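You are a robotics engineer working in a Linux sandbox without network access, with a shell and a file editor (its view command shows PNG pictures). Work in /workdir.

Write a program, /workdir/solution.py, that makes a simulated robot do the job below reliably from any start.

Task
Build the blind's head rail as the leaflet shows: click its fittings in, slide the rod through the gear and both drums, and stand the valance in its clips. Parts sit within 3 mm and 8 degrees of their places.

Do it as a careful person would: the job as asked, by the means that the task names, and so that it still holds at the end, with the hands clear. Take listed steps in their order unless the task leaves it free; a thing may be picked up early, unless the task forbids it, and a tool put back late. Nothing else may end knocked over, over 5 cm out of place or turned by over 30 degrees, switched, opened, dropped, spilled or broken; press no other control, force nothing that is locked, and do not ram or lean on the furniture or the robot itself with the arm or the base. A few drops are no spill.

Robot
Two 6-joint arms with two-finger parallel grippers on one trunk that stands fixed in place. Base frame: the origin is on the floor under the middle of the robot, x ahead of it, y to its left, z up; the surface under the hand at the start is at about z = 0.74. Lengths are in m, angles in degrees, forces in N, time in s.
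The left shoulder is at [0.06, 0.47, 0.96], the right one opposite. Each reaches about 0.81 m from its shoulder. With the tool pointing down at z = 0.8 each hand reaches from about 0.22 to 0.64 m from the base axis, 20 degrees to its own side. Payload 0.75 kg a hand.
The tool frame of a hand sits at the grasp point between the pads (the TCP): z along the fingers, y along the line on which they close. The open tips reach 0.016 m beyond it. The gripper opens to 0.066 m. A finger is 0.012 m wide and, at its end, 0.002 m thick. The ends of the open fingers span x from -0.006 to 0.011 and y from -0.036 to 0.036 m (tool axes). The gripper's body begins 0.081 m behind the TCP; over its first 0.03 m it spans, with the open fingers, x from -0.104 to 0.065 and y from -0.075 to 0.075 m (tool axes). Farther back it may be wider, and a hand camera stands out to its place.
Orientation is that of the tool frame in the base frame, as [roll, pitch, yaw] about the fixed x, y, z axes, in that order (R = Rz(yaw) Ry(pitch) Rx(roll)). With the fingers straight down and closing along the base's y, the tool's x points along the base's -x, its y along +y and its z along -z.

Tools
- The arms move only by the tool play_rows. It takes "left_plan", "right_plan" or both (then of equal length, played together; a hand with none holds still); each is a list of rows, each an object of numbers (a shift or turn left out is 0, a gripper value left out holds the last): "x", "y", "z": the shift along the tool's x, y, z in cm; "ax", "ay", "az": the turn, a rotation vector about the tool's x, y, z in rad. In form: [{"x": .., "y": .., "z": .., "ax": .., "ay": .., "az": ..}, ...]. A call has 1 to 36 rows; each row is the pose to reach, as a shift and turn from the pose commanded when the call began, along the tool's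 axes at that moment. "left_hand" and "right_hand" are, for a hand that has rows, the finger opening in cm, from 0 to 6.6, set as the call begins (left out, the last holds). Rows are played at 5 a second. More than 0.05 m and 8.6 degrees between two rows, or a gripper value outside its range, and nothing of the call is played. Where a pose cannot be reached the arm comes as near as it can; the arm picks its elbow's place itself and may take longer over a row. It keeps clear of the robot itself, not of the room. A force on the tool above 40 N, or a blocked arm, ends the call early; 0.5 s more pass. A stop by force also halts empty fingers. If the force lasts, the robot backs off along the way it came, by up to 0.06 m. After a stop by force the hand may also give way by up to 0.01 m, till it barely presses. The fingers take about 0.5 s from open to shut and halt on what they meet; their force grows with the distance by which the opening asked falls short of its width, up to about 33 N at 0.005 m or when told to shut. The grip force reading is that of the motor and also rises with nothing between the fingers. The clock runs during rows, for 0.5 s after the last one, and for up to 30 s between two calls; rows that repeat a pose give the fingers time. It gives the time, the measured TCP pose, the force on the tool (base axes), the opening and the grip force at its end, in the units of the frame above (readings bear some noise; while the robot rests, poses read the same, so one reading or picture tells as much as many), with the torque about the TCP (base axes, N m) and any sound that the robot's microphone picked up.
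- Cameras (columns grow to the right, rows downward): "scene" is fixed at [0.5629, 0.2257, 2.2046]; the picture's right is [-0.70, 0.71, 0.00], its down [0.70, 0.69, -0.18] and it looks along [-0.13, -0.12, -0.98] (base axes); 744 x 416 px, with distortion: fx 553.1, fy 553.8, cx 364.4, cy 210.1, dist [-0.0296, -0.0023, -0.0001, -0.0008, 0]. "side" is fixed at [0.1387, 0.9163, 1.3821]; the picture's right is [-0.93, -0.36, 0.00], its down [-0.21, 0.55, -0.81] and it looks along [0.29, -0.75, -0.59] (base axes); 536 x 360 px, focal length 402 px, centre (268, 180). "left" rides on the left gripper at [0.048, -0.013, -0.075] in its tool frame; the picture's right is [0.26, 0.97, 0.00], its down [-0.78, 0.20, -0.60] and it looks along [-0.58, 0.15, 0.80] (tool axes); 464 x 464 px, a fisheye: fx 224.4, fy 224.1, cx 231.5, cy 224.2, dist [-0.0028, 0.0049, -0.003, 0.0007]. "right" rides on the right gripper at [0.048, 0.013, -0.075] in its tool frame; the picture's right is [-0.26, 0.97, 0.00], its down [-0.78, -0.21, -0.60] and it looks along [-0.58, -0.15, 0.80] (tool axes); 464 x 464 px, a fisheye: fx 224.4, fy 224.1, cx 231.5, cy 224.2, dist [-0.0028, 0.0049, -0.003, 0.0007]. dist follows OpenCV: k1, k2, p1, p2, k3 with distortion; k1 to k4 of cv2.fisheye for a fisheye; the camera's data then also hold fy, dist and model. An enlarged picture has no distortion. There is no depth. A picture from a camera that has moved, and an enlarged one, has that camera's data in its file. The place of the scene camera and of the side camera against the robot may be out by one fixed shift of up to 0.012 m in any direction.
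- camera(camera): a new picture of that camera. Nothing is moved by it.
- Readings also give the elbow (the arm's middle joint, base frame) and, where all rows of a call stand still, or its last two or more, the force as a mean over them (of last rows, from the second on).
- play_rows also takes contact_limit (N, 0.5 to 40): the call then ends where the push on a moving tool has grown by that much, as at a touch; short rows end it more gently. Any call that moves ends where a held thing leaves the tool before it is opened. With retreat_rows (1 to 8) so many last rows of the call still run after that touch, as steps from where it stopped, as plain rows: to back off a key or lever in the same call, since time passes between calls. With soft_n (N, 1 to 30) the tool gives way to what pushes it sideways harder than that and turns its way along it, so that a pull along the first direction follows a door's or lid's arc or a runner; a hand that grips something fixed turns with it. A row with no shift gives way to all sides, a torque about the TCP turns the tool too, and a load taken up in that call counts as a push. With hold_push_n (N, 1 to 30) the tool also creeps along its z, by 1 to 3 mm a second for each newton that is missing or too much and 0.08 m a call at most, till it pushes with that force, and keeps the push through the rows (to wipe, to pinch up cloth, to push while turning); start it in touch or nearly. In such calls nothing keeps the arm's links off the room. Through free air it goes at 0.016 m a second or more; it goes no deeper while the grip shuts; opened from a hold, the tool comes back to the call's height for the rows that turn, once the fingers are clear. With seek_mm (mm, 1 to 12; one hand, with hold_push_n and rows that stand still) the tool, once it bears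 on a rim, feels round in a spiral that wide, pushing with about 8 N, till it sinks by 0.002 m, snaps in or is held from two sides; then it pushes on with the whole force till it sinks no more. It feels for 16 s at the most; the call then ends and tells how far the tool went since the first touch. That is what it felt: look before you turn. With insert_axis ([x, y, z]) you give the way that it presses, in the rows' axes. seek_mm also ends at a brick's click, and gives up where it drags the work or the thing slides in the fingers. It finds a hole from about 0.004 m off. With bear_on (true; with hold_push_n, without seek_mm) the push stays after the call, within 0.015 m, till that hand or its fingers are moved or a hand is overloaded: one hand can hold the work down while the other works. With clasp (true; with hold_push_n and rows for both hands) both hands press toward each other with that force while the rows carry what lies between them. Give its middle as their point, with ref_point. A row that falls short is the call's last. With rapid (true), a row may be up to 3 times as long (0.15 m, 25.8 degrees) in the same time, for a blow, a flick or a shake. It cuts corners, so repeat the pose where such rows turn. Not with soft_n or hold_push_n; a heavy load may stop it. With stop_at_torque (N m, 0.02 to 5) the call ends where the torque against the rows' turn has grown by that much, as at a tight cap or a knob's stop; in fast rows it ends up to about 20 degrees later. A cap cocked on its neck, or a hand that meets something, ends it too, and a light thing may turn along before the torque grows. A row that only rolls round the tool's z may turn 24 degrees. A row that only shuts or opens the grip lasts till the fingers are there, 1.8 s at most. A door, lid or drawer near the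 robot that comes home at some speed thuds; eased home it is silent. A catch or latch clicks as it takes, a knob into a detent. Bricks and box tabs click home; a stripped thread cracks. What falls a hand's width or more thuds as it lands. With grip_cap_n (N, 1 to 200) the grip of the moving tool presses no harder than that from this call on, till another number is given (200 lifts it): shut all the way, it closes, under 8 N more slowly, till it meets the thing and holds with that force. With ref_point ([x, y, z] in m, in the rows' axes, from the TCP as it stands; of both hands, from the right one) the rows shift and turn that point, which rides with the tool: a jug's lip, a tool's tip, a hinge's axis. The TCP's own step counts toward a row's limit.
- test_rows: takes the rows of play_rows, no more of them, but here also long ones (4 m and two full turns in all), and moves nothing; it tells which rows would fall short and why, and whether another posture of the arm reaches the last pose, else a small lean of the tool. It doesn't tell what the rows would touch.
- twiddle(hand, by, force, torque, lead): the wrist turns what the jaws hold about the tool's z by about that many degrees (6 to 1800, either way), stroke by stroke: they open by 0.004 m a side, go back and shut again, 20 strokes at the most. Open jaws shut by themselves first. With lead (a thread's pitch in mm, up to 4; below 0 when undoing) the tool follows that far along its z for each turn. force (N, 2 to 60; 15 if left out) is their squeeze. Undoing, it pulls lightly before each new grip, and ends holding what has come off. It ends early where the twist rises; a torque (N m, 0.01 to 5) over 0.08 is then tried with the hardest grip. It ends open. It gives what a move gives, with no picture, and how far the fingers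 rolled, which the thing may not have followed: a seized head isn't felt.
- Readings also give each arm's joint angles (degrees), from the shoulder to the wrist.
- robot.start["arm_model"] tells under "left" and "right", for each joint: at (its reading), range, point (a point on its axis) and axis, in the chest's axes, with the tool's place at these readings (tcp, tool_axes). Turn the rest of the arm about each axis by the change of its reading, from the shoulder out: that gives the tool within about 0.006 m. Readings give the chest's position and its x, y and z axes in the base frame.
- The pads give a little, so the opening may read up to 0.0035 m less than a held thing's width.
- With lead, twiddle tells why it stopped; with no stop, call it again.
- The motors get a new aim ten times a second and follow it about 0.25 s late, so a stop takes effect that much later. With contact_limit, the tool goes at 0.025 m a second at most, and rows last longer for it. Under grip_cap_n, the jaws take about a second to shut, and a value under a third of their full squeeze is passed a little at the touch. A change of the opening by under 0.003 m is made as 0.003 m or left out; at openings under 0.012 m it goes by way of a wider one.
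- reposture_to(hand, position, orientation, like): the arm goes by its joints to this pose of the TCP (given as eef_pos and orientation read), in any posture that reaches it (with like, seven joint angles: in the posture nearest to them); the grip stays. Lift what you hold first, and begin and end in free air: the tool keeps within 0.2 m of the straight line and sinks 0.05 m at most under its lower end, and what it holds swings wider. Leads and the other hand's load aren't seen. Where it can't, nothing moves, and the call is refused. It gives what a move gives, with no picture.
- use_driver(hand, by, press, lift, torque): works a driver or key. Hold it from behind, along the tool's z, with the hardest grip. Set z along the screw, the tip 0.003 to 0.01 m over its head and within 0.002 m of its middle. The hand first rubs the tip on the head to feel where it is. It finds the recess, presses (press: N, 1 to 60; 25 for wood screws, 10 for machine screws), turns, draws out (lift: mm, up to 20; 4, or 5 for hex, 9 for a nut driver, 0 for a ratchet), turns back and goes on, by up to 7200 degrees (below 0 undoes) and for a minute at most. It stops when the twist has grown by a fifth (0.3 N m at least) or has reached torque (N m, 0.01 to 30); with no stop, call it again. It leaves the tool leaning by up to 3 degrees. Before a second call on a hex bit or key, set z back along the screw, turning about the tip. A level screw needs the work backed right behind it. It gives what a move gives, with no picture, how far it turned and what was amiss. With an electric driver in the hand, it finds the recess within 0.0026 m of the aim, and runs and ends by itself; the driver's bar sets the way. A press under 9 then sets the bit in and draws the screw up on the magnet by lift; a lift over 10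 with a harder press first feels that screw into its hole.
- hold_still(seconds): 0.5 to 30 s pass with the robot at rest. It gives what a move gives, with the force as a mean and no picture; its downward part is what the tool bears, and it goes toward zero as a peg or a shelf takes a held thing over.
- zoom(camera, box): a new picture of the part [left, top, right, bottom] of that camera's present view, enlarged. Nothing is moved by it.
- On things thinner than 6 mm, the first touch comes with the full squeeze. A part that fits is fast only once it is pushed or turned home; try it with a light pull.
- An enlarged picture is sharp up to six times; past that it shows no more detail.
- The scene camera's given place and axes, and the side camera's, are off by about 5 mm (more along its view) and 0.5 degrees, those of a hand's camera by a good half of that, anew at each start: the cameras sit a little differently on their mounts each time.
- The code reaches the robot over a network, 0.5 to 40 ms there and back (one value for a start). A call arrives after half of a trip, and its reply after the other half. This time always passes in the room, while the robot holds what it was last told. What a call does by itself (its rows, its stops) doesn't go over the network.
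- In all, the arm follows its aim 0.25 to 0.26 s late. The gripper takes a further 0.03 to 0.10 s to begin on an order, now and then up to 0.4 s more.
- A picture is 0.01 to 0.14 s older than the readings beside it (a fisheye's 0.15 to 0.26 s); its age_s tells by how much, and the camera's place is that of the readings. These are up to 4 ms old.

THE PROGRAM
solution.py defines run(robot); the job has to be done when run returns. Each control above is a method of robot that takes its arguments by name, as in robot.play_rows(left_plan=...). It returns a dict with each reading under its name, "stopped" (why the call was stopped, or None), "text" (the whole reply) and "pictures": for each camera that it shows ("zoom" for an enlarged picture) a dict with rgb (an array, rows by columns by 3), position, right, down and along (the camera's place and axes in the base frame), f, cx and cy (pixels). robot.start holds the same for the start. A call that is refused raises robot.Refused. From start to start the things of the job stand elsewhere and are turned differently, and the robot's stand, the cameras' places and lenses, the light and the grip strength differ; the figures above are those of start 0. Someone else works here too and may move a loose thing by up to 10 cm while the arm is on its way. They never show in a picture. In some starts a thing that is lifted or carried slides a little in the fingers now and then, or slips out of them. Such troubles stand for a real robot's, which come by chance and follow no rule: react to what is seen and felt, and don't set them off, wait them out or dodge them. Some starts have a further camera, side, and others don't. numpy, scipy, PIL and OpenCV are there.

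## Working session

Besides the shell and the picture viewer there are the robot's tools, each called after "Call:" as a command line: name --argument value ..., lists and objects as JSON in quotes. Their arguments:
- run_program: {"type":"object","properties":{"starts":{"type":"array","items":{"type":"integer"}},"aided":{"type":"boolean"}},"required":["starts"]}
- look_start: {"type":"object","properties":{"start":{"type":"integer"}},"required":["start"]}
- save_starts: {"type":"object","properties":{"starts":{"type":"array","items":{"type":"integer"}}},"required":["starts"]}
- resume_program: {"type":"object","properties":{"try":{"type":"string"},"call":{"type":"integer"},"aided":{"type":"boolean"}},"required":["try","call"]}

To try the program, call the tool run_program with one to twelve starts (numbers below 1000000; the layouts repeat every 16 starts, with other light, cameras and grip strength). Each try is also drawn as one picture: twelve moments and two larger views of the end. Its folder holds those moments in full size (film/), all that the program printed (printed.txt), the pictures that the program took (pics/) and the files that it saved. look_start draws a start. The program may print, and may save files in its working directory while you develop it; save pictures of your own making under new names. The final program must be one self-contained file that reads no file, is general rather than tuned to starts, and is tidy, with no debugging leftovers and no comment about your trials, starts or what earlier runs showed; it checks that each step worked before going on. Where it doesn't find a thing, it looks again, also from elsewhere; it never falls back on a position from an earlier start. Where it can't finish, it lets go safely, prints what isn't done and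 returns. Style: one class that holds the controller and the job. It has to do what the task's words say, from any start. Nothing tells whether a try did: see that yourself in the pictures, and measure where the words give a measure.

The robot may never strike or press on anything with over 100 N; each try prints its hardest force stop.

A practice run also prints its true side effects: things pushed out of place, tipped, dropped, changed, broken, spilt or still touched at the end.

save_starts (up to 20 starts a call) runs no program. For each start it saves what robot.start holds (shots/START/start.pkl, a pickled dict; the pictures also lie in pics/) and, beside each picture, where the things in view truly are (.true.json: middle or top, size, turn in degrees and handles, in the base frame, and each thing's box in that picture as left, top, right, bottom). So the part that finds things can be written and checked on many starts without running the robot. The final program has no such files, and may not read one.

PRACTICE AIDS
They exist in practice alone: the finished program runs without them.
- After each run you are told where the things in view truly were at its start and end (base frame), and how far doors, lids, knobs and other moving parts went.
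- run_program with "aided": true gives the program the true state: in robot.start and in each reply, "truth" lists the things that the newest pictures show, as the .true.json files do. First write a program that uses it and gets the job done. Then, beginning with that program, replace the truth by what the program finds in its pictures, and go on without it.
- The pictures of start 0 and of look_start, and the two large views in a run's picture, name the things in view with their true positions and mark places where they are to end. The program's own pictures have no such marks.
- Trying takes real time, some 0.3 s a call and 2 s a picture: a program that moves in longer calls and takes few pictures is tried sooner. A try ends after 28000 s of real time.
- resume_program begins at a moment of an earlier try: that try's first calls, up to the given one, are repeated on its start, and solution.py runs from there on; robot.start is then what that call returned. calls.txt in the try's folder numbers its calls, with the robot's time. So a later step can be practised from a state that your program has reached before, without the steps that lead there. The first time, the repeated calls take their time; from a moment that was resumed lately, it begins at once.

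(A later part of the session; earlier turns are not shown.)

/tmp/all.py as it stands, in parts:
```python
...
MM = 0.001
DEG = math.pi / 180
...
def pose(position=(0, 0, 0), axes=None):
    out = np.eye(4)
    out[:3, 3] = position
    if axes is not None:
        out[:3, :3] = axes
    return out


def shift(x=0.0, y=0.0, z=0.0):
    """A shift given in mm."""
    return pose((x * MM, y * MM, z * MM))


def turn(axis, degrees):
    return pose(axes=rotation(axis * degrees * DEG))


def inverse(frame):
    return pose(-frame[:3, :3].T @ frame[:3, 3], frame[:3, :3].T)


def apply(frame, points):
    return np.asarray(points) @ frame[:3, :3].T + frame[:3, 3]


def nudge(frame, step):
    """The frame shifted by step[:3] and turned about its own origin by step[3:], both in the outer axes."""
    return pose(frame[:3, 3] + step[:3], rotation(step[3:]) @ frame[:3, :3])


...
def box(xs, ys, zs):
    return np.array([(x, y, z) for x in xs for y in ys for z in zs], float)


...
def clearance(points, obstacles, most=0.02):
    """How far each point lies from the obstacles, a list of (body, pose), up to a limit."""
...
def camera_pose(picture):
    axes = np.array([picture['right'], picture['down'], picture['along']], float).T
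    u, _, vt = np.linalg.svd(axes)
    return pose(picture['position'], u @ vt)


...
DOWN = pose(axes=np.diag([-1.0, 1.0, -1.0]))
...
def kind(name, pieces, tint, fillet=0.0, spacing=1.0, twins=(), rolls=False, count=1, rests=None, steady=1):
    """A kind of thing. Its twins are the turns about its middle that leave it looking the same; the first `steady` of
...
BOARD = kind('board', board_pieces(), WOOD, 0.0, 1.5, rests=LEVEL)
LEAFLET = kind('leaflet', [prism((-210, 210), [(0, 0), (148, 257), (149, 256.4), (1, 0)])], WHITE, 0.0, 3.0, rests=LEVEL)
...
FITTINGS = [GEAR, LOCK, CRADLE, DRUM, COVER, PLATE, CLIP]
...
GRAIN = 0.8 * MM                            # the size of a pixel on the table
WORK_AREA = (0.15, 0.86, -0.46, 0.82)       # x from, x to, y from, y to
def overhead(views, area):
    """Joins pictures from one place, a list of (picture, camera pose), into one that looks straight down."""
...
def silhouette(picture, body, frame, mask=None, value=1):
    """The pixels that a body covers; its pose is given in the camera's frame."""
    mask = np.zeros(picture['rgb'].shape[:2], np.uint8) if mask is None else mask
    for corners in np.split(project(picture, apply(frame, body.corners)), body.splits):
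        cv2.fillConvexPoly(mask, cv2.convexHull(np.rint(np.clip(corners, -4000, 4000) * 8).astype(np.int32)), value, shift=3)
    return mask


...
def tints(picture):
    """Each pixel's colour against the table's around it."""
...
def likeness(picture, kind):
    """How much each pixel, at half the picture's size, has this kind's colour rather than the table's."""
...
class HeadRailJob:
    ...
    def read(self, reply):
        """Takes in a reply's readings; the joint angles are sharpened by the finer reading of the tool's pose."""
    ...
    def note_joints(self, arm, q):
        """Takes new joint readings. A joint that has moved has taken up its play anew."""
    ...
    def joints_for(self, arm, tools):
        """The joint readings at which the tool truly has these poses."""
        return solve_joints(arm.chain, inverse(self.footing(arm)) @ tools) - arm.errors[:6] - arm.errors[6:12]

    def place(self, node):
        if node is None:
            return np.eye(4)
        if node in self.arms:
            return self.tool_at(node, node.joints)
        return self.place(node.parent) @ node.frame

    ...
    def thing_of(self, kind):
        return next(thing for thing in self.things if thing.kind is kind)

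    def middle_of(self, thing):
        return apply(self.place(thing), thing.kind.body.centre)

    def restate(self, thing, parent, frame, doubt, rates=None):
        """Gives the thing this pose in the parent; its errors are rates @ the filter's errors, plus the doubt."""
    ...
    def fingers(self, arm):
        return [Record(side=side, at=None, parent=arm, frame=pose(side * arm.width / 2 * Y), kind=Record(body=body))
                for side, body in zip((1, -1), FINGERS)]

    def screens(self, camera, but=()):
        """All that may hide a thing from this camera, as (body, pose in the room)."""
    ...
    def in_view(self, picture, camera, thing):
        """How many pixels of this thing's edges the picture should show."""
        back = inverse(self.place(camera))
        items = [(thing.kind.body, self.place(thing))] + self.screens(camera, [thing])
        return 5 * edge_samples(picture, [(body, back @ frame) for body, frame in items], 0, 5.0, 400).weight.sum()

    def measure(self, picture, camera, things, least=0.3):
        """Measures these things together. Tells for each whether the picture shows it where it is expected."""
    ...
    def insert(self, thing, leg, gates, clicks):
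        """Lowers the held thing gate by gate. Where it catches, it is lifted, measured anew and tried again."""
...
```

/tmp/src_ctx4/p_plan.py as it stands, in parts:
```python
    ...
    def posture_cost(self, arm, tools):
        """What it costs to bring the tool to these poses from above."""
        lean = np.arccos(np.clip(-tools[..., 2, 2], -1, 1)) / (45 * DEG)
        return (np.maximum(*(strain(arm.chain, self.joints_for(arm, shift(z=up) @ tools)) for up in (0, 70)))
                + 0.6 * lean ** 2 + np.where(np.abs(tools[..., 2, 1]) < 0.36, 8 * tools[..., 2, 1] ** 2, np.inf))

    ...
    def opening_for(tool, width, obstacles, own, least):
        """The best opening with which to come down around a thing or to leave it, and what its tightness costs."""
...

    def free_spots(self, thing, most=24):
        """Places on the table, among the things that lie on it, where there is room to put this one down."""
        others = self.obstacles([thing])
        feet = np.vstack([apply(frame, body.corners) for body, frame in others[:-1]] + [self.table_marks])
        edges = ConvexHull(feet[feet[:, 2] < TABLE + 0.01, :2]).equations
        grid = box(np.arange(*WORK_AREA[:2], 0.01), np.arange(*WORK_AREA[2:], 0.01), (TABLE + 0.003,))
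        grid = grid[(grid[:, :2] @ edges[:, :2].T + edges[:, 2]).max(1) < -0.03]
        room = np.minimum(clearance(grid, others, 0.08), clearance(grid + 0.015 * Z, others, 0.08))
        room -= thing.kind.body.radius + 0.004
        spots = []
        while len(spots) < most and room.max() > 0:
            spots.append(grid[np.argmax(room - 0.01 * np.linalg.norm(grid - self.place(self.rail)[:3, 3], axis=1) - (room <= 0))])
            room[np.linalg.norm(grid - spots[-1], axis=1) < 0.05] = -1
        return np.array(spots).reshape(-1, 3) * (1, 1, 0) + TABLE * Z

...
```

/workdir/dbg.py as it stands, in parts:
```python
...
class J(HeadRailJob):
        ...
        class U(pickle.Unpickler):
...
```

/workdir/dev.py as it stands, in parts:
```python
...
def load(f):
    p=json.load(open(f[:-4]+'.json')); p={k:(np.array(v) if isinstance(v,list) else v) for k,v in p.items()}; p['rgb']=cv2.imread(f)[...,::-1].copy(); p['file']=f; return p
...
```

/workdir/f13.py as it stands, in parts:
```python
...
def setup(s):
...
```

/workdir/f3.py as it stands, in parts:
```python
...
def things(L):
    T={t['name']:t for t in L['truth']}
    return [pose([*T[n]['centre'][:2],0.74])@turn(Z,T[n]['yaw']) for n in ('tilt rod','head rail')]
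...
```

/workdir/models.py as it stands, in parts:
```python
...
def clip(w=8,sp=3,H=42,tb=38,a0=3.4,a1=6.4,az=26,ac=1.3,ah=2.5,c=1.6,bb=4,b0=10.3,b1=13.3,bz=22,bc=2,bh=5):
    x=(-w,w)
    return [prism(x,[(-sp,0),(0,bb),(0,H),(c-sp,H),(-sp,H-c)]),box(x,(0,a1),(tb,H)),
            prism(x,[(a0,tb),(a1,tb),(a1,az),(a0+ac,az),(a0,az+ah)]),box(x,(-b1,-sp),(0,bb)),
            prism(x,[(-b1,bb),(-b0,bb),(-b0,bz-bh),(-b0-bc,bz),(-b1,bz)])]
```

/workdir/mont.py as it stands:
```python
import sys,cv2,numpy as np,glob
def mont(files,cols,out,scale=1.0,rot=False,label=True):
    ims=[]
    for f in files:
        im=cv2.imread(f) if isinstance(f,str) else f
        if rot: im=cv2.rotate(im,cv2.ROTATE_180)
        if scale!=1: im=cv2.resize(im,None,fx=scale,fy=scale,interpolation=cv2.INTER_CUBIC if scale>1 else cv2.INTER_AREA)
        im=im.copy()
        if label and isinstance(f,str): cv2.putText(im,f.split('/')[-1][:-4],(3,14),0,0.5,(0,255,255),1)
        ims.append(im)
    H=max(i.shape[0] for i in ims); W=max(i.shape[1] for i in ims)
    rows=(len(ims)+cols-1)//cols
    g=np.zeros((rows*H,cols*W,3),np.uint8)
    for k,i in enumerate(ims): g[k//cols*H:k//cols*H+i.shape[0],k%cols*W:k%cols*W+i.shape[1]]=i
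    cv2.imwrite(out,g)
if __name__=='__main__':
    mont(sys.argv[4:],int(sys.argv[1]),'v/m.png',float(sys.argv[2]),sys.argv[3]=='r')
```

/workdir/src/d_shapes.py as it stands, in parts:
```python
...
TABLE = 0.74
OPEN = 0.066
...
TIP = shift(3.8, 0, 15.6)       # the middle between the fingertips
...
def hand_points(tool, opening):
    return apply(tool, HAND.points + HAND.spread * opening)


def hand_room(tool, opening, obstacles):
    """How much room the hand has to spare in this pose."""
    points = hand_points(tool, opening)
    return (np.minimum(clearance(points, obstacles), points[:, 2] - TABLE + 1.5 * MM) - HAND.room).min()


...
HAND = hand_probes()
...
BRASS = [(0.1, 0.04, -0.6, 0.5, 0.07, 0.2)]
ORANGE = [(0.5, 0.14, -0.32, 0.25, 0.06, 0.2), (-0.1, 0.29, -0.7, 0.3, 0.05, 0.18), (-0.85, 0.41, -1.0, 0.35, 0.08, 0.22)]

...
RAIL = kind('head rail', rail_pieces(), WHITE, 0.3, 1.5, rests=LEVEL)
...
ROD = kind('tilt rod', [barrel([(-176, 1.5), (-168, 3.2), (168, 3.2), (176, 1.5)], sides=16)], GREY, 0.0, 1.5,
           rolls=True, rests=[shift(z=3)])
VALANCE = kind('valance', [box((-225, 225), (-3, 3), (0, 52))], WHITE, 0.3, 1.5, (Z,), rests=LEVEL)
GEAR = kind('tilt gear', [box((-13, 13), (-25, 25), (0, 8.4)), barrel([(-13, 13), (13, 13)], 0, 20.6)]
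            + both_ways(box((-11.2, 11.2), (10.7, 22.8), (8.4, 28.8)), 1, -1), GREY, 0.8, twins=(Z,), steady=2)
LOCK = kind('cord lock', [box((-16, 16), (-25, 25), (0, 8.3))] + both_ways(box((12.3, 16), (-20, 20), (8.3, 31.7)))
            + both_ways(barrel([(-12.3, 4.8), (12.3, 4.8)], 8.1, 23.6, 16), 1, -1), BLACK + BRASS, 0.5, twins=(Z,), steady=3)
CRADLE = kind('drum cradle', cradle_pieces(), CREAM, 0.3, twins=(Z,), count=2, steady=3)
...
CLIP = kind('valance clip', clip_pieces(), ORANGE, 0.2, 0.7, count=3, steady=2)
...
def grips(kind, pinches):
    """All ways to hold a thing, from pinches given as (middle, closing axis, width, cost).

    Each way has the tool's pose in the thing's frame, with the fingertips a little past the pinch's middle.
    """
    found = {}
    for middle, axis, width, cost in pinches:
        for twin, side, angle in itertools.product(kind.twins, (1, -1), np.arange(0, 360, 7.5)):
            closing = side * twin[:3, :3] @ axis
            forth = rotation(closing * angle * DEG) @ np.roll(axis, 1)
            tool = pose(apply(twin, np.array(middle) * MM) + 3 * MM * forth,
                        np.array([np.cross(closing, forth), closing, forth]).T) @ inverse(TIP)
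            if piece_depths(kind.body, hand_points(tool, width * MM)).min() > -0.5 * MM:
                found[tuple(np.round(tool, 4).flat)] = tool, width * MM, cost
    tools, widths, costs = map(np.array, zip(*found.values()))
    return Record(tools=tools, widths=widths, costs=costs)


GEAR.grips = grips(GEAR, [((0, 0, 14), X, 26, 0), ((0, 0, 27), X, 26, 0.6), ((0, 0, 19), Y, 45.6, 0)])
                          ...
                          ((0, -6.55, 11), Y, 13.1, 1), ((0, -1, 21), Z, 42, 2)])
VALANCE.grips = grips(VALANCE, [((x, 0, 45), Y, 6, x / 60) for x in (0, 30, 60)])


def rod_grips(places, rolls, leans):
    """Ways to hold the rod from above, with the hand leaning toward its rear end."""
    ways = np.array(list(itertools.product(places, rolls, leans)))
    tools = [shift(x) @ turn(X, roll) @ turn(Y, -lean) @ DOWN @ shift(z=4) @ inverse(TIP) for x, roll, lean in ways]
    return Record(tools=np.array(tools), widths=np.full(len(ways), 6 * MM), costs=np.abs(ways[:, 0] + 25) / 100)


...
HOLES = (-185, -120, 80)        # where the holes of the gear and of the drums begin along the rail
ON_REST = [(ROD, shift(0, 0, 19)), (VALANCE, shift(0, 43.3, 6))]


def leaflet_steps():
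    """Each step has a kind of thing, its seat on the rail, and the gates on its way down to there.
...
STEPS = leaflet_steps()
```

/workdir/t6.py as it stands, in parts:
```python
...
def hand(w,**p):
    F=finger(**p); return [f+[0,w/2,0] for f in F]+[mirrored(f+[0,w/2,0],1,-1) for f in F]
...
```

```bash
cd /workdir && cat > h3.py <<'E'
from f13 import *
out=[]
for s in map(int,sys.argv[1:]):
    L,j,pic=setup(s)
    for h,q,T,p in L['views']:
        if p.get('model')!='fisheye': continue
        arm=j.arms[h=='right']; j.note_joints(arm,q); arm.width=0.066
        j.measure(p,arm.camera,j.fingers(arm))
        vis=sorted([(j.in_view(p,arm.camera,t),k) for k,t in enumerate(j.things)],reverse=True)
        ts=[j.things[k] for v,k in vis if v>80 and j.things[k].kind is not LEAFLET][:10]
        j.measure(p,arm.camera,ts); C=j.place(arm.camera)
        for t in ts:
            m=j.middle_of(t); d=m-C[:3,3]
            if t.kind.long or np.hypot(*d[:2])>0.5*-d[2] or getattr(t,'done',0)>1 or t.found<0.4: continue
            t.done=getattr(t,'done',0)+1; spot=m+np.array([0.03,-0.04,0]); r=0.15
            view=overhead([(p,C)],(spot[0]-r,spot[0]+r,spot[1]-r,spot[1]+r)); V=camera_pose(view)
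            shape=silhouette(view,t.kind.body,inverse(V)@j.place(t))[::2,::2]>0
            if shape.sum()<20: continue
            t.lost=True; known=j.screens(arm.camera); t.lost=False
            hid=np.zeros(view['rgb'].shape[:2],np.uint8)
            for b,f in known:
                if b is not BOARD.body: silhouette(view,b,inverse(V)@f,hid)
            out.append((s,t.kind.name,tints(view)[shape],likeness(view,t.kind)[shape].mean(),(hid[::2,::2][shape]>0).mean(),np.clip(view['rgb'],0,255).astype(np.uint8)))
pickle.dump(out,open(f'/tmp/tint{sys.argv[1]}.pkl','wb'))
E
python3 h3.py 16 17 18 19 20 21 22 23 & python3 h3.py 24 25 26 27 28 29 30 31; wait; python3 - <<'E'
import pickle,numpy as np,cv2
from mont import mont
np.set_printoptions(precision=2,suppress=True,linewidth=200)
o=pickle.load(open('/tmp/tint16.pkl','rb'))+pickle.load(open('/tmp/tint24.pkl','rb'))
for n in sorted({r[1] for r in o}):
    R=[r for r in o if r[1]==n]; M=np.array([np.median(r[2],0) for r in R]); print(n,len(R),'like',np.percentile([r[3] for r in R],[0,10,25,50]),'hid',np.percentile([r[4] for r in R],[50,90,100]),'mean',M.mean(0),'sd',M.std(0),'within',np.mean([r[2].std(0) for r in R],0))
w=sorted(o,key=lambda r:r[3])[:12]; ims=[]
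for r in w:
    im=(255*(r[5][...,::-1]/255.)**0.7).astype(np.uint8).copy(); cv2.putText(im,f'{r[0]} {r[1][-5:]} {r[3]:.2f} {np.median(r[2],0)}',(3,14),0,0.5,(0,255,255),1); ims.append(im)
mont(ims,6,'v/m.png',0.8)
E
```

```text
cord lock 14 like [0.26 0.4  0.51 0.59] hid [0. 1. 1.] mean [-0.35 -0.04  0.02] sd [0.19 0.01 0.02] within [0.45 0.07 0.26]
drum cover 46 like [0.01 0.73 0.8  0.84] hid [0.   0.52 1.  ] mean [ 0.36 -0.16  0.15] sd [0.19 0.02 0.02] within [0.18 0.02 0.02]
drum cradle 24 like [0.01 0.37 0.48 0.7 ] hid [0.  0.  0.1] mean [ 0.51 -0.1  -0.01] sd [0.24 0.03 0.03] within [0.23 0.02 0.03]
end plate 35 like [0.71 0.73 0.78 0.81] hid [0.   0.97 1.  ] mean [-0.14 -0.14  0.13] sd [0.16 0.01 0.01] within [0.15 0.03 0.03]
ladder drum 15 like [0.45 0.72 0.75 0.79] hid [0. 0. 1.] mean [ 0.01 -0.53  0.47] sd [0.19 0.04 0.03] within [0.21 0.13 0.08]
tilt gear 11 like [0.57 0.65 0.68 0.7 ] hid [0. 0. 0.] mean [ 0.35 -0.18  0.17] sd [0.21 0.01 0.01] within [0.36 0.04 0.05]
valance clip 49 like [0.09 0.14 0.27 0.4 ] hid [0. 0. 1.] mean [-0.03  0.12 -0.33] sd [0.32 0.09 0.18] within [0.4  0.09 0.22]
```

View /workdir/v/m.png

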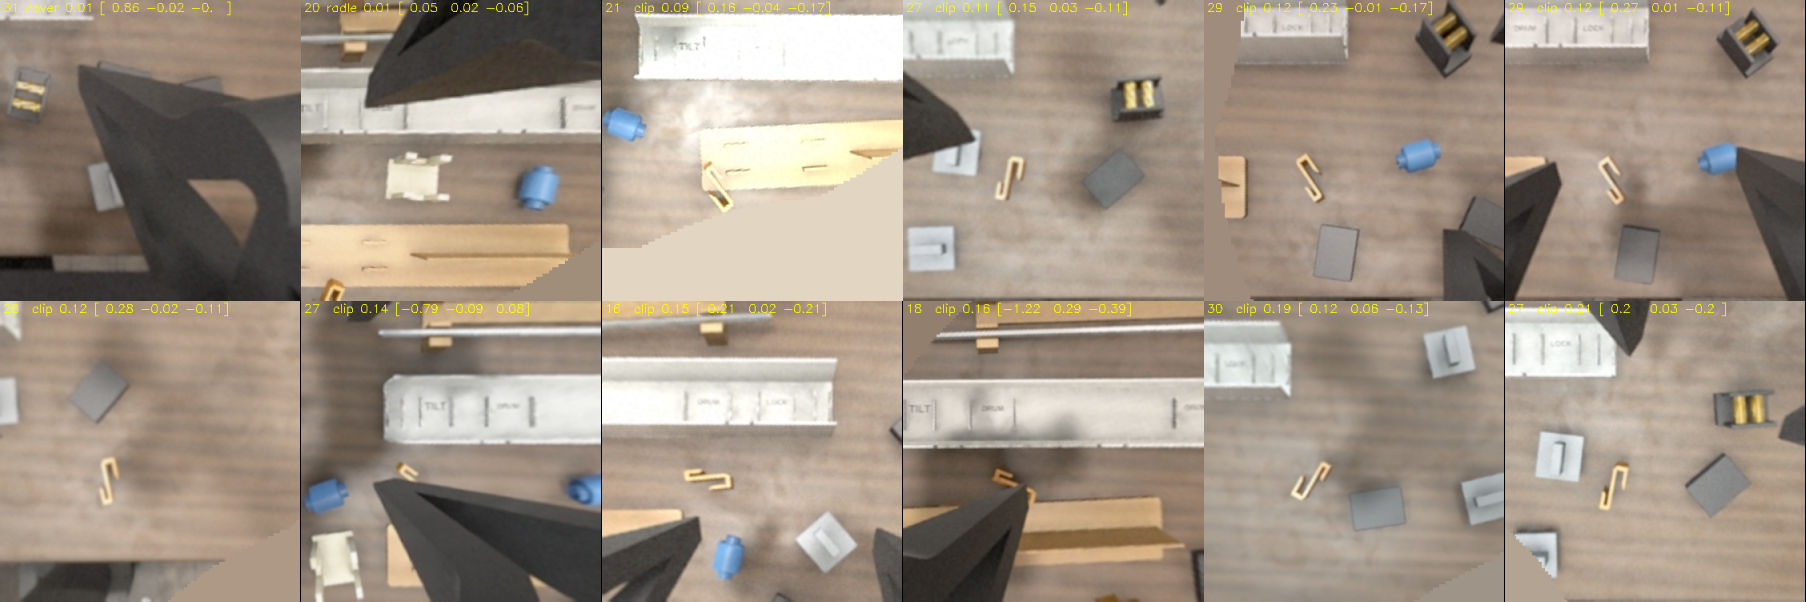

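```bash
cd /workdir && python3 - <<'E'
def sub(f,a,b):
    s=open(f).read(); assert s.count(a)==1,(f,a,s.count(a)); open(f,'w').write(s.replace(a,b))
sub('src/d_shapes.py',"ORANGE = [(0.5, 0.14, -0.32, 0.25, 0.06, 0.2), (-0.1, 0.29, -0.7, 0.3, 0.05, 0.18), (-0.85, 0.41, -1.0, 0.35, 0.08, 0.22)]",
"ORANGE = [(0.4, 0.01, -0.18, 0.25, 0.035, 0.06), (0.5, 0.14, -0.32, 0.25, 0.06, 0.2), (-0.1, 0.29, -0.7, 0.3, 0.05, 0.18),\n          (-0.85, 0.41, -1.0, 0.35, 0.08, 0.22)]")
sub('src/d_shapes.py',"""    return Record(tools=tools, widths=widths, costs=costs)

""","""    return Record(tools=tools, widths=widths, costs=costs, twists=np.zeros((len(tools), 3)))


def twisted(ways):
    \"\"\"These grips with the fingers askew on the thing: not fit for placing it exactly, but they reach more.\"\"\"
    rows = []
    for tool, width, cost in zip(ways.tools, ways.widths, ways.costs):
        for roll, degrees in itertools.product((1, 2), (-38, -26, -16, -8, 8, 16, 26, 38)):
            twist, span = np.roll(tool[:3, 1], roll) * degrees * DEG, (width + 0.01 * math.sin(abs(degrees) * DEG)) / math.cos(degrees * DEG)
            if span < OPEN - 5 * MM:
                rows.append((nudge(tool @ TIP, (0, 0, 0, *twist)) @ inverse(TIP), span, cost + 2 + abs(degrees) / 8, twist @ tool[:3, :3]))
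    return Record(**dict(zip(('tools', 'widths', 'costs', 'twists'), map(np.array, zip(*rows)))))

""")
sub('src/d_shapes.py',"""VALANCE.grips = grips(VALANCE, [((x, 0, 45), Y, 6, x / 60) for x in (0, 30, 60)])
""","""VALANCE.grips = grips(VALANCE, [((x, 0, 45), Y, 6, x / 60) for x in (0, 30, 60)])
RAIL.grips = grips(RAIL, [((x, -27.3, 34), Y, 2.4, abs(x) / 60) for x in (-90, -60, -30, 30, 60, 90)])
""")
sub('src/d_shapes.py',"    return Record(tools=np.array(tools), widths=np.full(len(ways), 6 * MM), costs=np.abs(ways[:, 0] + 25) / 100)",
"    return Record(tools=np.array(tools), widths=np.full(len(ways), 6 * MM), costs=np.abs(ways[:, 0] + 25) / 100, twists=0 * ways)")
sub('src/d_shapes.py',"""ON_REST = [(ROD, shift(0, 0, 19)), (VALANCE, shift(0, 43.3, 6))]
""","""ON_REST = [(ROD, shift(0, 0, 19)), (VALANCE, shift(0, 43.3, 6))]
ON_FIN = [shift(x, 0.9, 6) @ turn(Z, yaw) @ shift(y=-1.9) for x in range(15, 130, 18) for yaw in (0, 180)]     # for clips
FIN_GATES = ((34, -2), (8, 0))
""")
sub('src/d_shapes.py','''def hand_room(tool, opening, obstacles):
    """How much room the hand has to spare in this pose."""
    points = hand_points(tool, opening)
    return (np.minimum(clearance(points, obstacles), points[:, 2] - TABLE + 1.5 * MM) - HAND.room).min()
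''' if False else "FIN_GATES","FIN_GATES")
s=open('src/c_arm.py').read(); print('hand_room' in s)
E
grep -n "hand_room" src/*.py | head -3
```

```text
False
src/d_shapes.py:42:def hand_room(tool, opening, obstacles):
src/p_plan.py:17:        shut, best = hand_room(tool, width, obstacles), (np.inf, width)
src/p_plan.py:21:                room = min(shut, hand_room(tool, opening, obstacles))
```

```bash
cd /workdir && python3 - <<'E'
def sub(f,a,b):
    s=open(f).read(); assert s.count(a)==1,(f,a,s.count(a)); open(f,'w').write(s.replace(a,b))
def between(f,a,b,new):
    s=open(f).read(); i=s.index(a); k=s.index(b,i) if b else len(s); open(f,'w').write(s[:i]+new+s[k:])
sub('src/d_shapes.py','def hand_room(tool, opening, obstacles):','def hand_room(tool, opening, obstacles, care=1.0):')
sub('src/d_shapes.py','- HAND.room).min()','- care * HAND.room).min()')
between('src/p_plan.py','    def free_spots',None,'''    def table_grid(self, step):
        """Points just above the table, as far as it is known from what stood on it."""
        edges = ConvexHull(self.table_marks[self.table_marks[:, 2] < TABLE + 0.01, :2]).equations
        grid = box(np.arange(*WORK_AREA[:2], step), np.arange(*WORK_AREA[2:], step), (TABLE + 0.003,))
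        return grid[(grid[:, :2] @ edges[:, :2].T + edges[:, 2]).max(1) < -0.03]

    def free_spots(self, thing, most=24):
        """Places on the table where there is room to put this small thing down."""
        others, grid, spots = self.obstacles([thing]), self.table_grid(0.01), []
        room = np.minimum(clearance(grid, others, 0.08), clearance(grid + 0.015 * Z, others, 0.08))
        room -= thing.kind.body.radius + 0.004
        while len(spots) < most and room.max() > 0:
            spots.append(grid[np.argmax(room - 0.01 * np.linalg.norm(grid - self.place(self.rail)[:3, 3], axis=1) - (room <= 0))])
            room[np.linalg.norm(grid - spots[-1], axis=1) < 0.05] = -1
        return np.array(spots).reshape(-1, 3) * (1, 1, 0) + TABLE * Z

    def stations(self, thing):
        """Poses in which the thing can wait for a new grip: one list for each of its rests, then those on the board's fin."""
        spots, board = self.free_spots(thing), self.thing_of(BOARD)
        lying = [[pose(spot) @ turn(Z, yaw) @ rest for spot in spots for yaw in range(0, 360, 20)]
                 for rest in thing.kind.rests[:thing.kind.steady]]
        hanging = [self.place(board) @ frame for frame in ON_FIN if thing.kind is CLIP and not board.lost]
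        others = self.obstacles([thing, board])
        return [*lying, [frame for frame in hanging if clearance(apply(frame, thing.kind.body.corners), others).min() > 0.008]]

    def ways_to_hold(self, thing, rough):
        """The thing's tools, widths, costs and twists: of its proper grips, then of twisted ones or of the one it is in."""
        ways = [thing.kind.grips]
        if thing.parent in self.arms:
            twist = np.cross(Y, thing.frame[:3, np.argmax(np.abs(thing.frame[1, :3]))])
            ways.append(Record(tools=[inverse(thing.frame)], widths=[thing.parent.gripped], costs=[0], twists=[twist]))
        elif rough:
            more = twisted(thing.kind.grips)
            near = np.isfinite([self.posture_cost(arm, self.place(thing) @ more.tools) for arm in self.arms]).any(0)
            ways.append(Record(**{key: values[near] for key, values in vars(more).items()}))
        return [np.concatenate([getattr(way, key) for way in ways]) for key in ('tools', 'widths', 'costs', 'twists')]

    def plan(self, thing, goals, detours=False, rough=False):
        """The first leg of the cheapest way to bring the thing into one of these poses, or None.

        With detours, a way may put the thing down a few times, to turn it over or to pass it to the other hand.
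        A hold is an arm with a grip at a station, which is a pose of the thing; station 0 is where the thing is now.
        """
        kind, holder = thing.kind, thing.parent if thing.parent in self.arms else None
        tools, widths, costs, twists = self.ways_to_hold(thing, rough)
        square = np.linalg.norm(twists, axis=1) < (20 if kind.long else 7.5) * DEG
        groups = [[self.place(thing)], goals, *(self.stations(thing) if detours else [[]])]
        stations, holds, first = np.array([frame for frames in groups for frame in frames]), [], 0
        for frames in filter(len, groups):
            room = np.array([[hand_room(frames[0] @ tool, width, [], care) for care in (1, 2.5)] for tool, width in zip(tools, widths)])
            usable = np.flatnonzero((room[:, 0] > MM) & (square | (frames is not goals and frames is not groups[-1])))
            extra = costs / 2 + np.maximum(-room[:, 1], 0) / (4 * MM) + 0.5 * (frames is groups[-1])
            for side, arm in enumerate(self.arms):
                cost = self.posture_cost(arm, np.array(frames)[:, None] @ tools[usable]) + extra[usable]
                at, grip = np.nonzero(np.isfinite(cost))
                holds.append(np.array([first + at, 2 * usable[grip] + side, cost[at, grip]]))
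            first += len(frames)
        holds = np.hstack(holds)
        if holder:
            holds = np.column_stack([(0, 2 * len(tools) - 2 + self.arms.index(holder), 0), holds[:, holds[0] > 0]])
        at, grip, cost = holds[0].astype(int), holds[1].astype(int), holds[2]
        final, hangs = (at > 0) & (at <= len(goals)), at >= len(stations) - len(groups[-1])
        obstacles, openings = self.obstacles([thing]), {0: None} if holder else {}

        def examine(k):
            frame, way = stations[at[k]], grip[k] // 2
            tight, openings[k] = self.opening_for(frame @ tools[way], widths[way], obstacles, (kind.body, frame),
                                                  (3 if final[k] else 5) * MM)
            cost[k] += tight

        def cheapest(values, keys):
            return np.flatnonzero(keys)[np.argmin(values[keys])]

        for k in np.flatnonzero(at <= len(goals))[bool(holder):] if detours else ():
            examine(k)
        for _ in range(2000):
            taken, legs = np.where(at == 0, cost, np.inf), []
            for _ in range(4 if detours else 1):
                by_grip, by_station = np.full(2 * len(tools), np.inf), np.full(len(stations), np.inf)
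                np.minimum.at(by_grip, grip, taken)
                put = by_grip[grip] + cost
                legs.append((taken, put))
                np.minimum.at(by_station, at, np.where(at > len(goals), put, np.inf))
                taken = by_station[at] + cost + 1.5
            totals = [put[final].min(initial=np.inf) for _, put in legs]
            if not np.isfinite(min(totals)):
                return None
            way, ends = [], final
            for taken, put in legs[np.argmin(totals)::-1]:
                way.insert(0, cheapest(put, ends))
                way.insert(0, cheapest(taken, grip == grip[way[0]]))
                ends = at == at[way[0]]
            fresh = [k for k in way if k not in openings]
            if not fresh:
                (pick, put), used = way[:2], grip[way[0]] // 2
                return Record(arm=self.arms[grip[pick] % 2], grip=tools[used], width=widths[used], twist=twists[used],
                              opening=openings[pick], frame=stations[at[put]], release=openings[put], final=final[put],
                              hangs=hangs[put], cost=min(totals), legs=len(way) // 2)
            for k in set(fresh):
                examine(k)
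        return None

    def next_leg(self, thing, goals):
        direct = self.plan(thing, goals)
        if direct and direct.cost < 2.5:
            return direct
        return self.plan(thing, goals, True) or (None if thing.parent in self.arms else self.plan(thing, goals, True, True))

    def rail_move(self):
        """A short way along the table that brings the rail's seats better within reach, or None if none is needed."""
        rail, others = self.place(self.rail), self.obstacles([self.rail])
        seats = apply(rail, [step.seat[:3, 3] for step in STEPS if step.kind in (GEAR, LOCK, CRADLE)])
        outline = apply(rail, box(np.linspace(-0.222, 0.222, 75), (-0.028, -0.014, 0, 0.014, 0.028), (0.004,)))

        def stretch(move):
            reach = np.min([np.linalg.norm((seats + move - arm.chain.shoulder)[:, :2], axis=1) for arm in self.arms], axis=0)
            return np.linalg.norm(np.maximum(reach - 0.59, 0)) + 0.1 * np.linalg.norm(move)

        def rooms(move):
            return np.array([clearance(outline + move, [other], 0.022).min() for other in others])

        here = np.zeros(3)
        for move in sorted(box(np.arange(-0.04, 0.001, 0.004), np.arange(-0.04, 0.041, 0.004), (0,)), key=stretch):
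            if stretch(move) < stretch(here) - 0.012 and np.linalg.norm(move) <= 0.04 and (rooms(move) > rooms(here) - MM).all():
                return move
        return None

    def standing_places(self, valance):
        """Poses in which the valance stands free on the table, as far from other things as can be."""
        others, grid = self.obstacles([valance]), self.table_grid(0.02)
        line = box(np.linspace(-0.225, 0.225, 31), (0,), (0.003, 0.03, 0.05))
        frames = [pose((x, y, TABLE)) @ turn(Z, yaw) for x, y, _ in grid for yaw in range(0, 180, 15)]
        frames = [frame for frame in frames if np.isfinite(self.posture_cost(self.arms[0], frame @ shift(z=45) @ DOWN))]
        rooms = [clearance(apply(frame, line), others, 0.07).min() for frame in frames]
        return [frames[k] for k in np.argsort(rooms)[::-1][:40] if rooms[k] > max(max(rooms) - 0.015, 0.015)]
''')
E
cat > g1.py <<'E'
from f13 import *
def desc(j,t,p):
    if p is None: return 'NONE'
    T=j.place(t)@p.grip; U=p.frame@p.grip
    return f"{p.arm.name[0]}{p.legs}{'H' if p.hangs else ''}{'T%.0f'%(np.linalg.norm(p.twist)/DEG) if p.twist.any() else ''}:{p.cost:.1f}(w{p.width/MM:.0f},{np.arccos(-T[2,2])/DEG:.0f}>{np.arccos(-U[2,2])/DEG:.0f})"
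def diag(j,t,frames,least):
    k=t.kind; ob=j.obstacles([t]); out=[]
    for arm in j.arms:
        n=0; ok=[]
        for F in frames:
            c=j.posture_cost(arm,F@k.grips.tools)
            for g in np.flatnonzero(np.isfinite(c)):
                if hand_room(F@k.grips.tools[g],k.grips.widths[g],[])<MM: continue
                n+=1
                if np.isfinite(j.opening_for(F@k.grips.tools[g],k.grips.widths[g],ob,(k.body,F),least)[0]): ok.append((round(k.grips.widths[g]/MM),round(np.arccos(-(F@k.grips.tools[g])[2,2])/DEG)))
        out.append(f'{arm.name[0]} reach{n} free{len(ok)} {sorted(set(ok))[:4]}')
    return ' | '.join(out)
def make(s):
    L,j,pic=setup(s); j.rail=[t for t in j.things if t.kind is RAIL][0]
    for t in j.things: t.step=None
    j.table_marks=np.vstack([apply(j.place(t),t.kind.body.corners) for t in j.things]); return j
if __name__=='__main__':
  for s in map(int,sys.argv[1:]):
    j=make(s); txt=[]; t0=time.time(); extra=[]; m=j.rail_move()
    if m is not None:
        p=j.plan(j.rail,[pose(m)@j.place(j.rail)]); txt.append(f'RAIL{m[:2]/MM} {desc(j,j.rail,p)}')
        if p: j.rail.frame=p.frame
    for st in STEPS:
        c=[t for t in j.things if t.kind is st.kind and t.step is None]
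        if not c: continue
        if st.kind is ROD: t=c[0]
        else:
            for again in (0,1):
                t1=time.time(); ways=[(t,j.next_leg(t,j.seats(st))) for t in c]; t,p=min(ways,key=lambda w:w[1].cost if w[1] else 99)
                if p is None and st.kind is CLIP and not again:
                    v=j.thing_of(VALANCE); q=j.next_leg(v,j.standing_places(v)); txt.append('ASIDE '+desc(j,v,q))
                    if q: j.restate(v,None,q.frame,np.ones(6)); txt.append(f'{q.frame[:2,3]/MM} {math.atan2(q.frame[1,0],q.frame[0,0])/DEG:.0f}'); continue
                break
            if p is None or p.cost>4.5 or st.kind in (CLIP,VALANCE): txt.append(st.kind.name.split()[-1][:3]+' '+desc(j,t,p)+(f' {time.time()-t1:.0f}s' if time.time()-t1>12 else ''))
            if p is None:
                extra.append(f'   {st.name}: goal {diag(j,t,j.seats(st),3*MM)}  spots {len(j.free_spots(t))}')
                for u in c: extra.append(f'       from {j.middle_of(u)[:2]/MM} {diag(j,u,[j.place(u)],5*MM)}')
        j.restate(t,j.rail,st.seat,np.ones(6)); t.step=st
    print(s,round(time.time()-t0),' '.join(txt),*['\n'+e for e in extra],flush=True)
E
python3 g1.py 16 17 18 19 20 21 22 23 > /tmp/a.txt 2>&1 & python3 g1.py 24 25 26 27 28 29 30 31 > /tmp/b.txt 2>&1; wait; cat /tmp/a.txt /tmp/b.txt
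```

```text
16 27 RAIL[-12. -32.] l1:0.7(w2,15>15) pla r2:4.6(w51,30>60) pla r3:4.7(w51,0>0) cli l2H:5.1(w9,52>45) cli l3:5.7(w9,0>0) cli r2:5.4(w13,8>7) val l1T8:5.1(w7,24>24)
17 31 pla r3:5.1(w51,15>15) cli l1:1.3(w9,44>38) cli l2:4.9(w13,15>15) ASIDE l1:0.5(w6,15>15) [310. 580.] 120 cli r2:6.8(w42,30>30) val l1:-0.0(w6,0>0)
18 24 gea l3T8:8.2(w47,11>11) pla l3:4.8(w51,0>0) pla NONE cli l1:3.1(w9,45>45) cli l1:3.0(w9,53>37) cli l3:5.9(w9,8>0) val l1:2.2(w6,22>23) 
   the right end plate: goal l reach83 free12 [(11, 23), (11, 30), (11, 38), (11, 45)] | r reach0 free0 []  spots 24 
       from [649.54 -78.42] l reach0 free0 [] | r reach0 free0 []
19 39 pla r3:5.1(w51,0>0) pla r2:4.7(w51,30>60) cli r2H:4.0(w9,30>60) 14s cli l2H:4.6(w9,30>60) cli r2T8:7.5(w11,3>11) val l1:1.2(w6,23>22)
20 19 RAIL[-0. 40.] l1:0.5(w2,0>0) loc r2:4.6(w32,30>30) pla r3:6.4(w51,8>7) cli l2H:3.9(w9,38>52) cli l2H:4.5(w9,30>60) cli l3:6.7(w9,5>7) val l1:2.3(w6,22>22)
21 30 pla r3:5.1(w51,8>7) cli l2H:4.5(w9,37>53) cli l2:3.7(w9,7>8) cli r2:4.4(w9,0>0) val l1:0.2(w6,7>8)
22 53 RAIL[ -0. -40.] l1:1.1(w2,22>22) cra l2:5.9(w40,45>45) dru l2:5.5(w26,0>0) pla r2:4.9(w51,37>52) pla r3:4.7(w51,7>7) cli l2H:4.5(w9,37>52) cli l2:6.0(w13,15>15) ASIDE l1T8:5.0(w7,24>24) [510. 560.] 75 cli NONE val l1:0.8(w6,15>15) 
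   the right valance clip: goal l reach0 free0 [] | r reach66 free56 [(9, 0), (9, 7), (9, 8), (9, 15)]  spots 24 
       from [674.69 110.98] l reach0 free0 [] | r reach0 free0 []
23 21 cov r2:5.5(w29,45>45) pla r3:4.9(w51,7>7) cli l2H:4.3(w9,38>52) cli l2:3.4(w9,0>0) cli l2:4.5(w9,15>15) val l1:-0.0(w6,0>0)
24 24 pla r3:4.7(w51,7>7) cli l1:2.0(w9,48>38) cli l3:5.8(w9,0>0) cli l2:4.8(w9,15>15) val l1:1.2(w6,22>22)
25 23 pla r2:4.6(w51,38>52) pla r3:4.9(w51,8>7) cli r2H:4.4(w9,23>67) cli r2:4.2(w9,0>0) cli l2:5.2(w13,11>15) val l1:0.4(w6,8>7)
26 47 RAIL[ -0. -40.] l1:1.3(w2,23>23) dru l2:6.4(w26,0>0) pla r3:5.2(w51,7>8) pla r3:4.7(w51,0>0) cli l2H:4.3(w9,37>52) cli l3:6.7(w9,0>0) ASIDE l1T8:5.9(w7,31>31) [430. 520.] 135 cli l2T8:10.3(w11,37>38) val l1:1.0(w6,15>15)
27 30 RAIL[ -8. -36.] l1:1.2(w2,23>23) cra NONE dru r2T26:10.7(w34,37>38) pla r3:4.6(w51,0>0) cli r2H:4.1(w9,38>52) cli r2:4.8(w9,7>8) cli l2:5.1(w9,30>30) val l1T16:6.7(w9,38>38) 
   the right drum cradle: goal l reach0 free0 [] | r reach91 free22 [(40, 8), (40, 15), (40, 23), (40, 30)]  spots 24 
       from [413.41 560.58] l reach107 free107 [(40, 0), (40, 7), (40, 8), (40, 15)] | r reach0 free0 []
28 25 RAIL[-12. -24.] l1:0.5(w2,0>0) loc NONE pla r3:5.0(w51,0>0) pla r3:6.0(w51,15>15) cli l1:3.4(w9,45>45) cli r3:5.6(w9,0>0) cli l2:4.1(w9,8>8) val l1:0.7(w6,15>15) 
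   the cord lock: goal l reach8 free0 [] | r reach43 free14 [(32, 7), (32, 15), (32, 22), (32, 30)]  spots 15 
       from [305.57  14.78] l reach65 free50 [(32, 0), (32, 7), (32, 8), (32, 15)] | r reach53 free40 [(32, 0), (32, 7), (32, 8), (32, 15)]
29 29 pla l3:5.0(w51,7>7) pla r3:5.7(w51,0>0) cli l1:3.1(w9,45>45) cli l2:4.2(w9,0>0) cli l2:5.2(w13,8>8) val l1:1.5(w6,22>23)
30 26 pla r3:4.6(w51,0>0) cli r2H:4.0(w9,30>60) cli l2H:4.9(w9,38>52) cli l2:4.7(w13,22>23) val l1:1.1(w6,15>15)
31 27 gea l3:4.6(w46,0>0) pla r3:4.6(w51,0>0) cli l1:4.0(w9,45>45) cli l2H:4.4(w9,38>52) cli l2:4.3(w9,7>7) val l1:0.1(w6,7>7)
```

```bash
cd /workdir && cat > g2.py <<'E'
from g1 import *
def upto(s,n):
    j=make(s); m=j.rail_move()
    if m is not None: j.rail.frame=pose(m)@j.rail.frame
    for st in STEPS[:n]:
        c=[t for t in j.things if t.kind is st.kind and t.step is None]; c.sort(key=lambda t:j.middle_of(t)[0]); t=c[0]; j.restate(t,j.rail,st.seat,np.ones(6)); t.step=st
    st=STEPS[n]; return j,st,[t for t in j.things if t.kind is st.kind and t.step is None][0]
if __name__=='__main__':
  for s,n in((28,1),(27,3),(18,10),(22,13)):
    j,st,t=upto(s,n); print(s,st.name,j.middle_of(t),j.place(t)[:3,:3].round(2).tolist())
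    print(' spots',(j.free_spots(t)[:,:2]*100).round().astype(int).tolist())
    for u in j.things:
        if u is not t and u.step is None and (u.kind in FITTINGS or u.kind is VALANCE): u.lost=True
    t0=time.time(); print(' ghost',desc(j,t,j.next_leg(t,j.seats(st))),time.time()-t0)
    if n>=10:
        tools,widths,costs,tw=j.ways_to_hold(t,True); F=j.place(t); ob=j.obstacles([t]); rows=[]
        for k in range(len(t.kind.grips.tools),len(tools)):
            T=F@tools[k]; o=min(widths[k]+0.016,OPEN); rows.append((widths[k]/MM,np.linalg.norm(tw[k])/DEG,np.arccos(-T[2,2])/DEG,hand_room(T,widths[k],[])/MM,hand_room(T,o,ob)/MM,min(hand_room(shift(z=up)@T,o,[(t.kind.body,F)]) for up in(0,8,16))/MM))
        print(np.unique(np.array(rows).round(1),axis=0)[:22])
E
python3 g2.py
```

```text
28 the cord lock [0.31 0.01 0.76] [[-0.14, 0.99, 0.0], [0.99, 0.14, 0.0], [0.0, 0.0, -1.0]]
 spots [[31, -8], [31, -3], [38, 47], [54, 1], [62, 40], [31, 2], [59, -3], [63, -6], [64, 26], [41, 40], [36, 2], [64, 34], [65, 17], [53, 6], [55, 47]]
 ghost NONE 4.288089036941528
27 the right drum cradle [0.41 0.56 0.76] [[0.19, 0.98, -0.0], [-0.98, 0.19, 0.0], [0.0, 0.0, 1.0]]
 spots [[63, -19], [54, 38], [52, 43], [39, 43], [45, 45], [41, 48], [46, 50], [42, 53], [54, 33], [51, -26], [37, 36], [56, -25], [71, 17], [67, -16], [70, 12], [70, 7], [59, 35], [71, 22], [60, -11], [46, -24], [49, 39], [59, -16], [70, -6], [43, 40]]
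 ghost l2:3.7(w40,22>23) 1.0764470100402832
18 the right end plate [ 0.65 -0.08  0.75] [[0.0, -0.13, 0.99], [0.0, 0.99, 0.13], [-1.0, -0.0, 0.0]]
 spots [[41, 10], [36, 10], [41, 5], [36, 5], [41, 0], [36, 0], [53, 56], [52, -6], [58, 56], [47, -6], [41, -5], [57, -7], [62, -7], [36, -5], [44, -10], [39, -10], [32, 57], [33, -9], [48, 66], [34, 62], [37, 66], [44, 69], [54, 61], [62, 53]]
 ghost NONE 2.244474172592163
[]
22 the right valance clip [0.67 0.11 0.75] [[0.0, -0.99, 0.17], [0.0, -0.17, -0.99], [1.0, 0.0, 0.0]]
 spots [[40, -10], [35, -10], [40, -15], [49, 33], [54, 35], [46, 37], [41, 37], [51, 39], [47, 42], [54, 43], [59, 45], [50, 46], [45, 47], [55, 48], [51, 51], [51, 56], [61, -16], [42, -20], [63, 42], [57, 39], [45, 30], [68, 32], [67, 8], [68, 19]]
 ghost NONE 1.6682672500610352
[]
```

```bash
cd /workdir && cat > /tmp/q.py <<'E'
from g2 import *
j=make(18); a=j.arms[1]; print(a.chain.shoulder)
for lean in (0,15,30,40,45,50,55,60):
    out=[]
    for spin in (0,180):
        best=0
        for r in np.arange(0.5,0.8,0.002):
            T=pose(a.chain.shoulder*(1,1,0)+(r,0,0.744))@turn(Y,-lean)@DOWN@turn(Z,spin)@inverse(TIP)
            if np.isfinite(j.posture_cost(a,T)): best=r
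        T=pose(a.chain.shoulder*(1,1,0)+(best,0,0.744))@turn(Y,-lean)@DOWN@turn(Z,spin)@inverse(TIP)
        out.append((round(best,3),round(hand_room(T,0.04,[])/MM,1),(j.joints_for(a,T)/DEG).round().tolist()))
    print(lean,out)
L,j,pic=setup(28); px=lambda p:(float((WORK_AREA[3]-p[1])/GRAIN),float((WORK_AREA[1]-p[0])/GRAIN))
im=(255*(np.clip(pic['rgb'][...,::-1],0,255)/255)**0.6).astype(np.uint8); cv2.imwrite('v/m.png',cv2.resize(cv2.getRectSubPix(im,(400,200),px((0.306,0.015))),None,fx=2,fy=2)); print([t for t in L['truth'] if 'lock' in t['name']])
E
PYTHONPATH=. python3 /tmp/q.py
```

```text
Traceback (most recent call last):
  File "/tmp/q.py", line 1, in <module>
    from g2 import *
  File "/workdir/g2.py", line 1, in <module>
    from g1 import *
  File "/workdir/g1.py", line 1, in <module>
    from f13 import *
  File "/workdir/f13.py", line 1, in <module>
    from f9 import *
  File "/workdir/f9.py", line 1, in <module>
    from f1 import *
  File "/workdir/f1.py", line 1, in <module>
    from dev import *
  File "/workdir/dev.py", line 6, in <module>
    exec(compile(mk.source(),'/tmp/all.py','exec'))
    ~~~~^^^^^^^^^^^^^^^^^^^^^^^^^^^^^^^^^^^^^^^^^^^
  File "/tmp/all.py", line 5, in <module>
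    import cv2
ModuleNotFoundError: No module named 'cv2'
```

View /workdir/v/m.png

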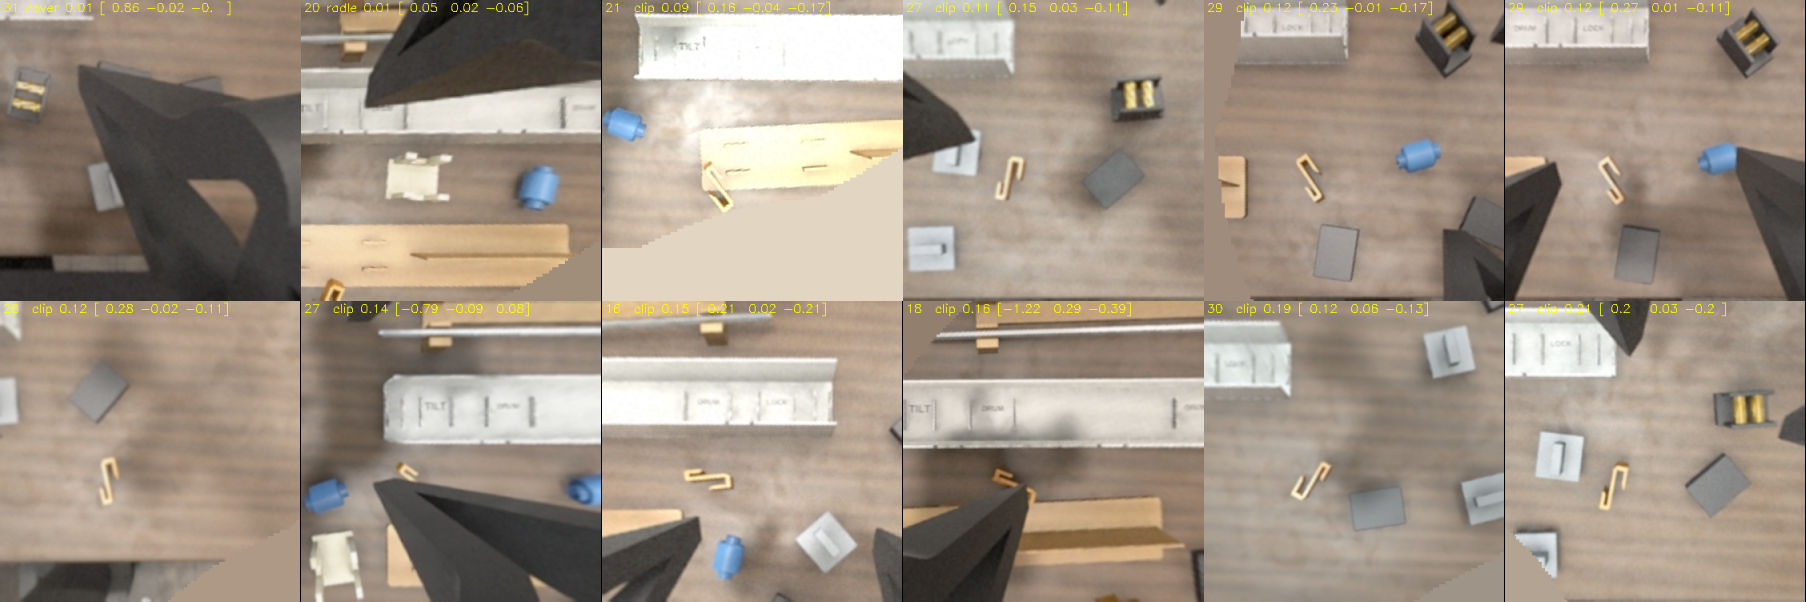

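```bash
cd /workdir && cp /tmp/q.py q.py && python3 q.py
```

```text
[ 0.06 -0.47  0.96]
0 [(np.float64(0.574), np.float64(5.4), [0.0, 62.0, 46.0, 0.0, 72.0, 0.0]), (0, np.float64(5.4), [180.0, 88.0, 191.0, -180.0, 100.0, 180.0])]
15 [(np.float64(0.628), np.float64(4.0), [0.0, 62.0, 47.0, 0.0, 56.0, 0.0]), (0, np.float64(4.0), [180.0, 9.0, 180.0, -0.0, 7.0, 0.0])]
30 [(np.float64(0.672), np.float64(2.6), [0.0, 61.0, 52.0, 0.0, 37.0, 0.0]), (0, np.float64(2.6), [180.0, 18.0, 169.0, -0.0, 22.0, -0.0])]
40 [(np.float64(0.694), np.float64(1.8), [0.0, 62.0, 56.0, 0.0, 23.0, 0.0]), (0, np.float64(1.7), [180.0, 26.0, 162.0, -0.0, 32.0, -0.0])]
45 [(np.float64(0.702), np.float64(1.4), [0.0, 62.0, 58.0, 0.0, 15.0, 0.0]), (0, np.float64(1.4), [180.0, 30.0, 159.0, -0.0, 36.0, -0.0])]
50 [(0, np.float64(1.1), [180.0, 32.0, 157.0, -0.0, 41.0, -180.0]), (0, np.float64(-11.6), [180.0, 34.0, 156.0, -0.0, 40.0, -0.0])]
55 [(0, np.float64(0.8), [180.0, 36.0, 154.0, -0.0, 45.0, -180.0]), (0, np.float64(-24.9), [180.0, 38.0, 152.0, -0.0, 45.0, -0.0])]
60 [(0, np.float64(-8.2), [180.0, 40.0, 150.0, -0.0, 49.0, -180.0]), (0, np.float64(-38.1), [180.0, 42.0, 149.0, -0.0, 49.0, -0.0])]
[{'name': 'cord lock', 'centre': [0.303, 0.018, 0.756], 'size': [0.032, 0.05, 0.032], 'yaw': -82.0, 'tilt': 0, 'foot_top_z': [0.74, 0.772]}]
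```

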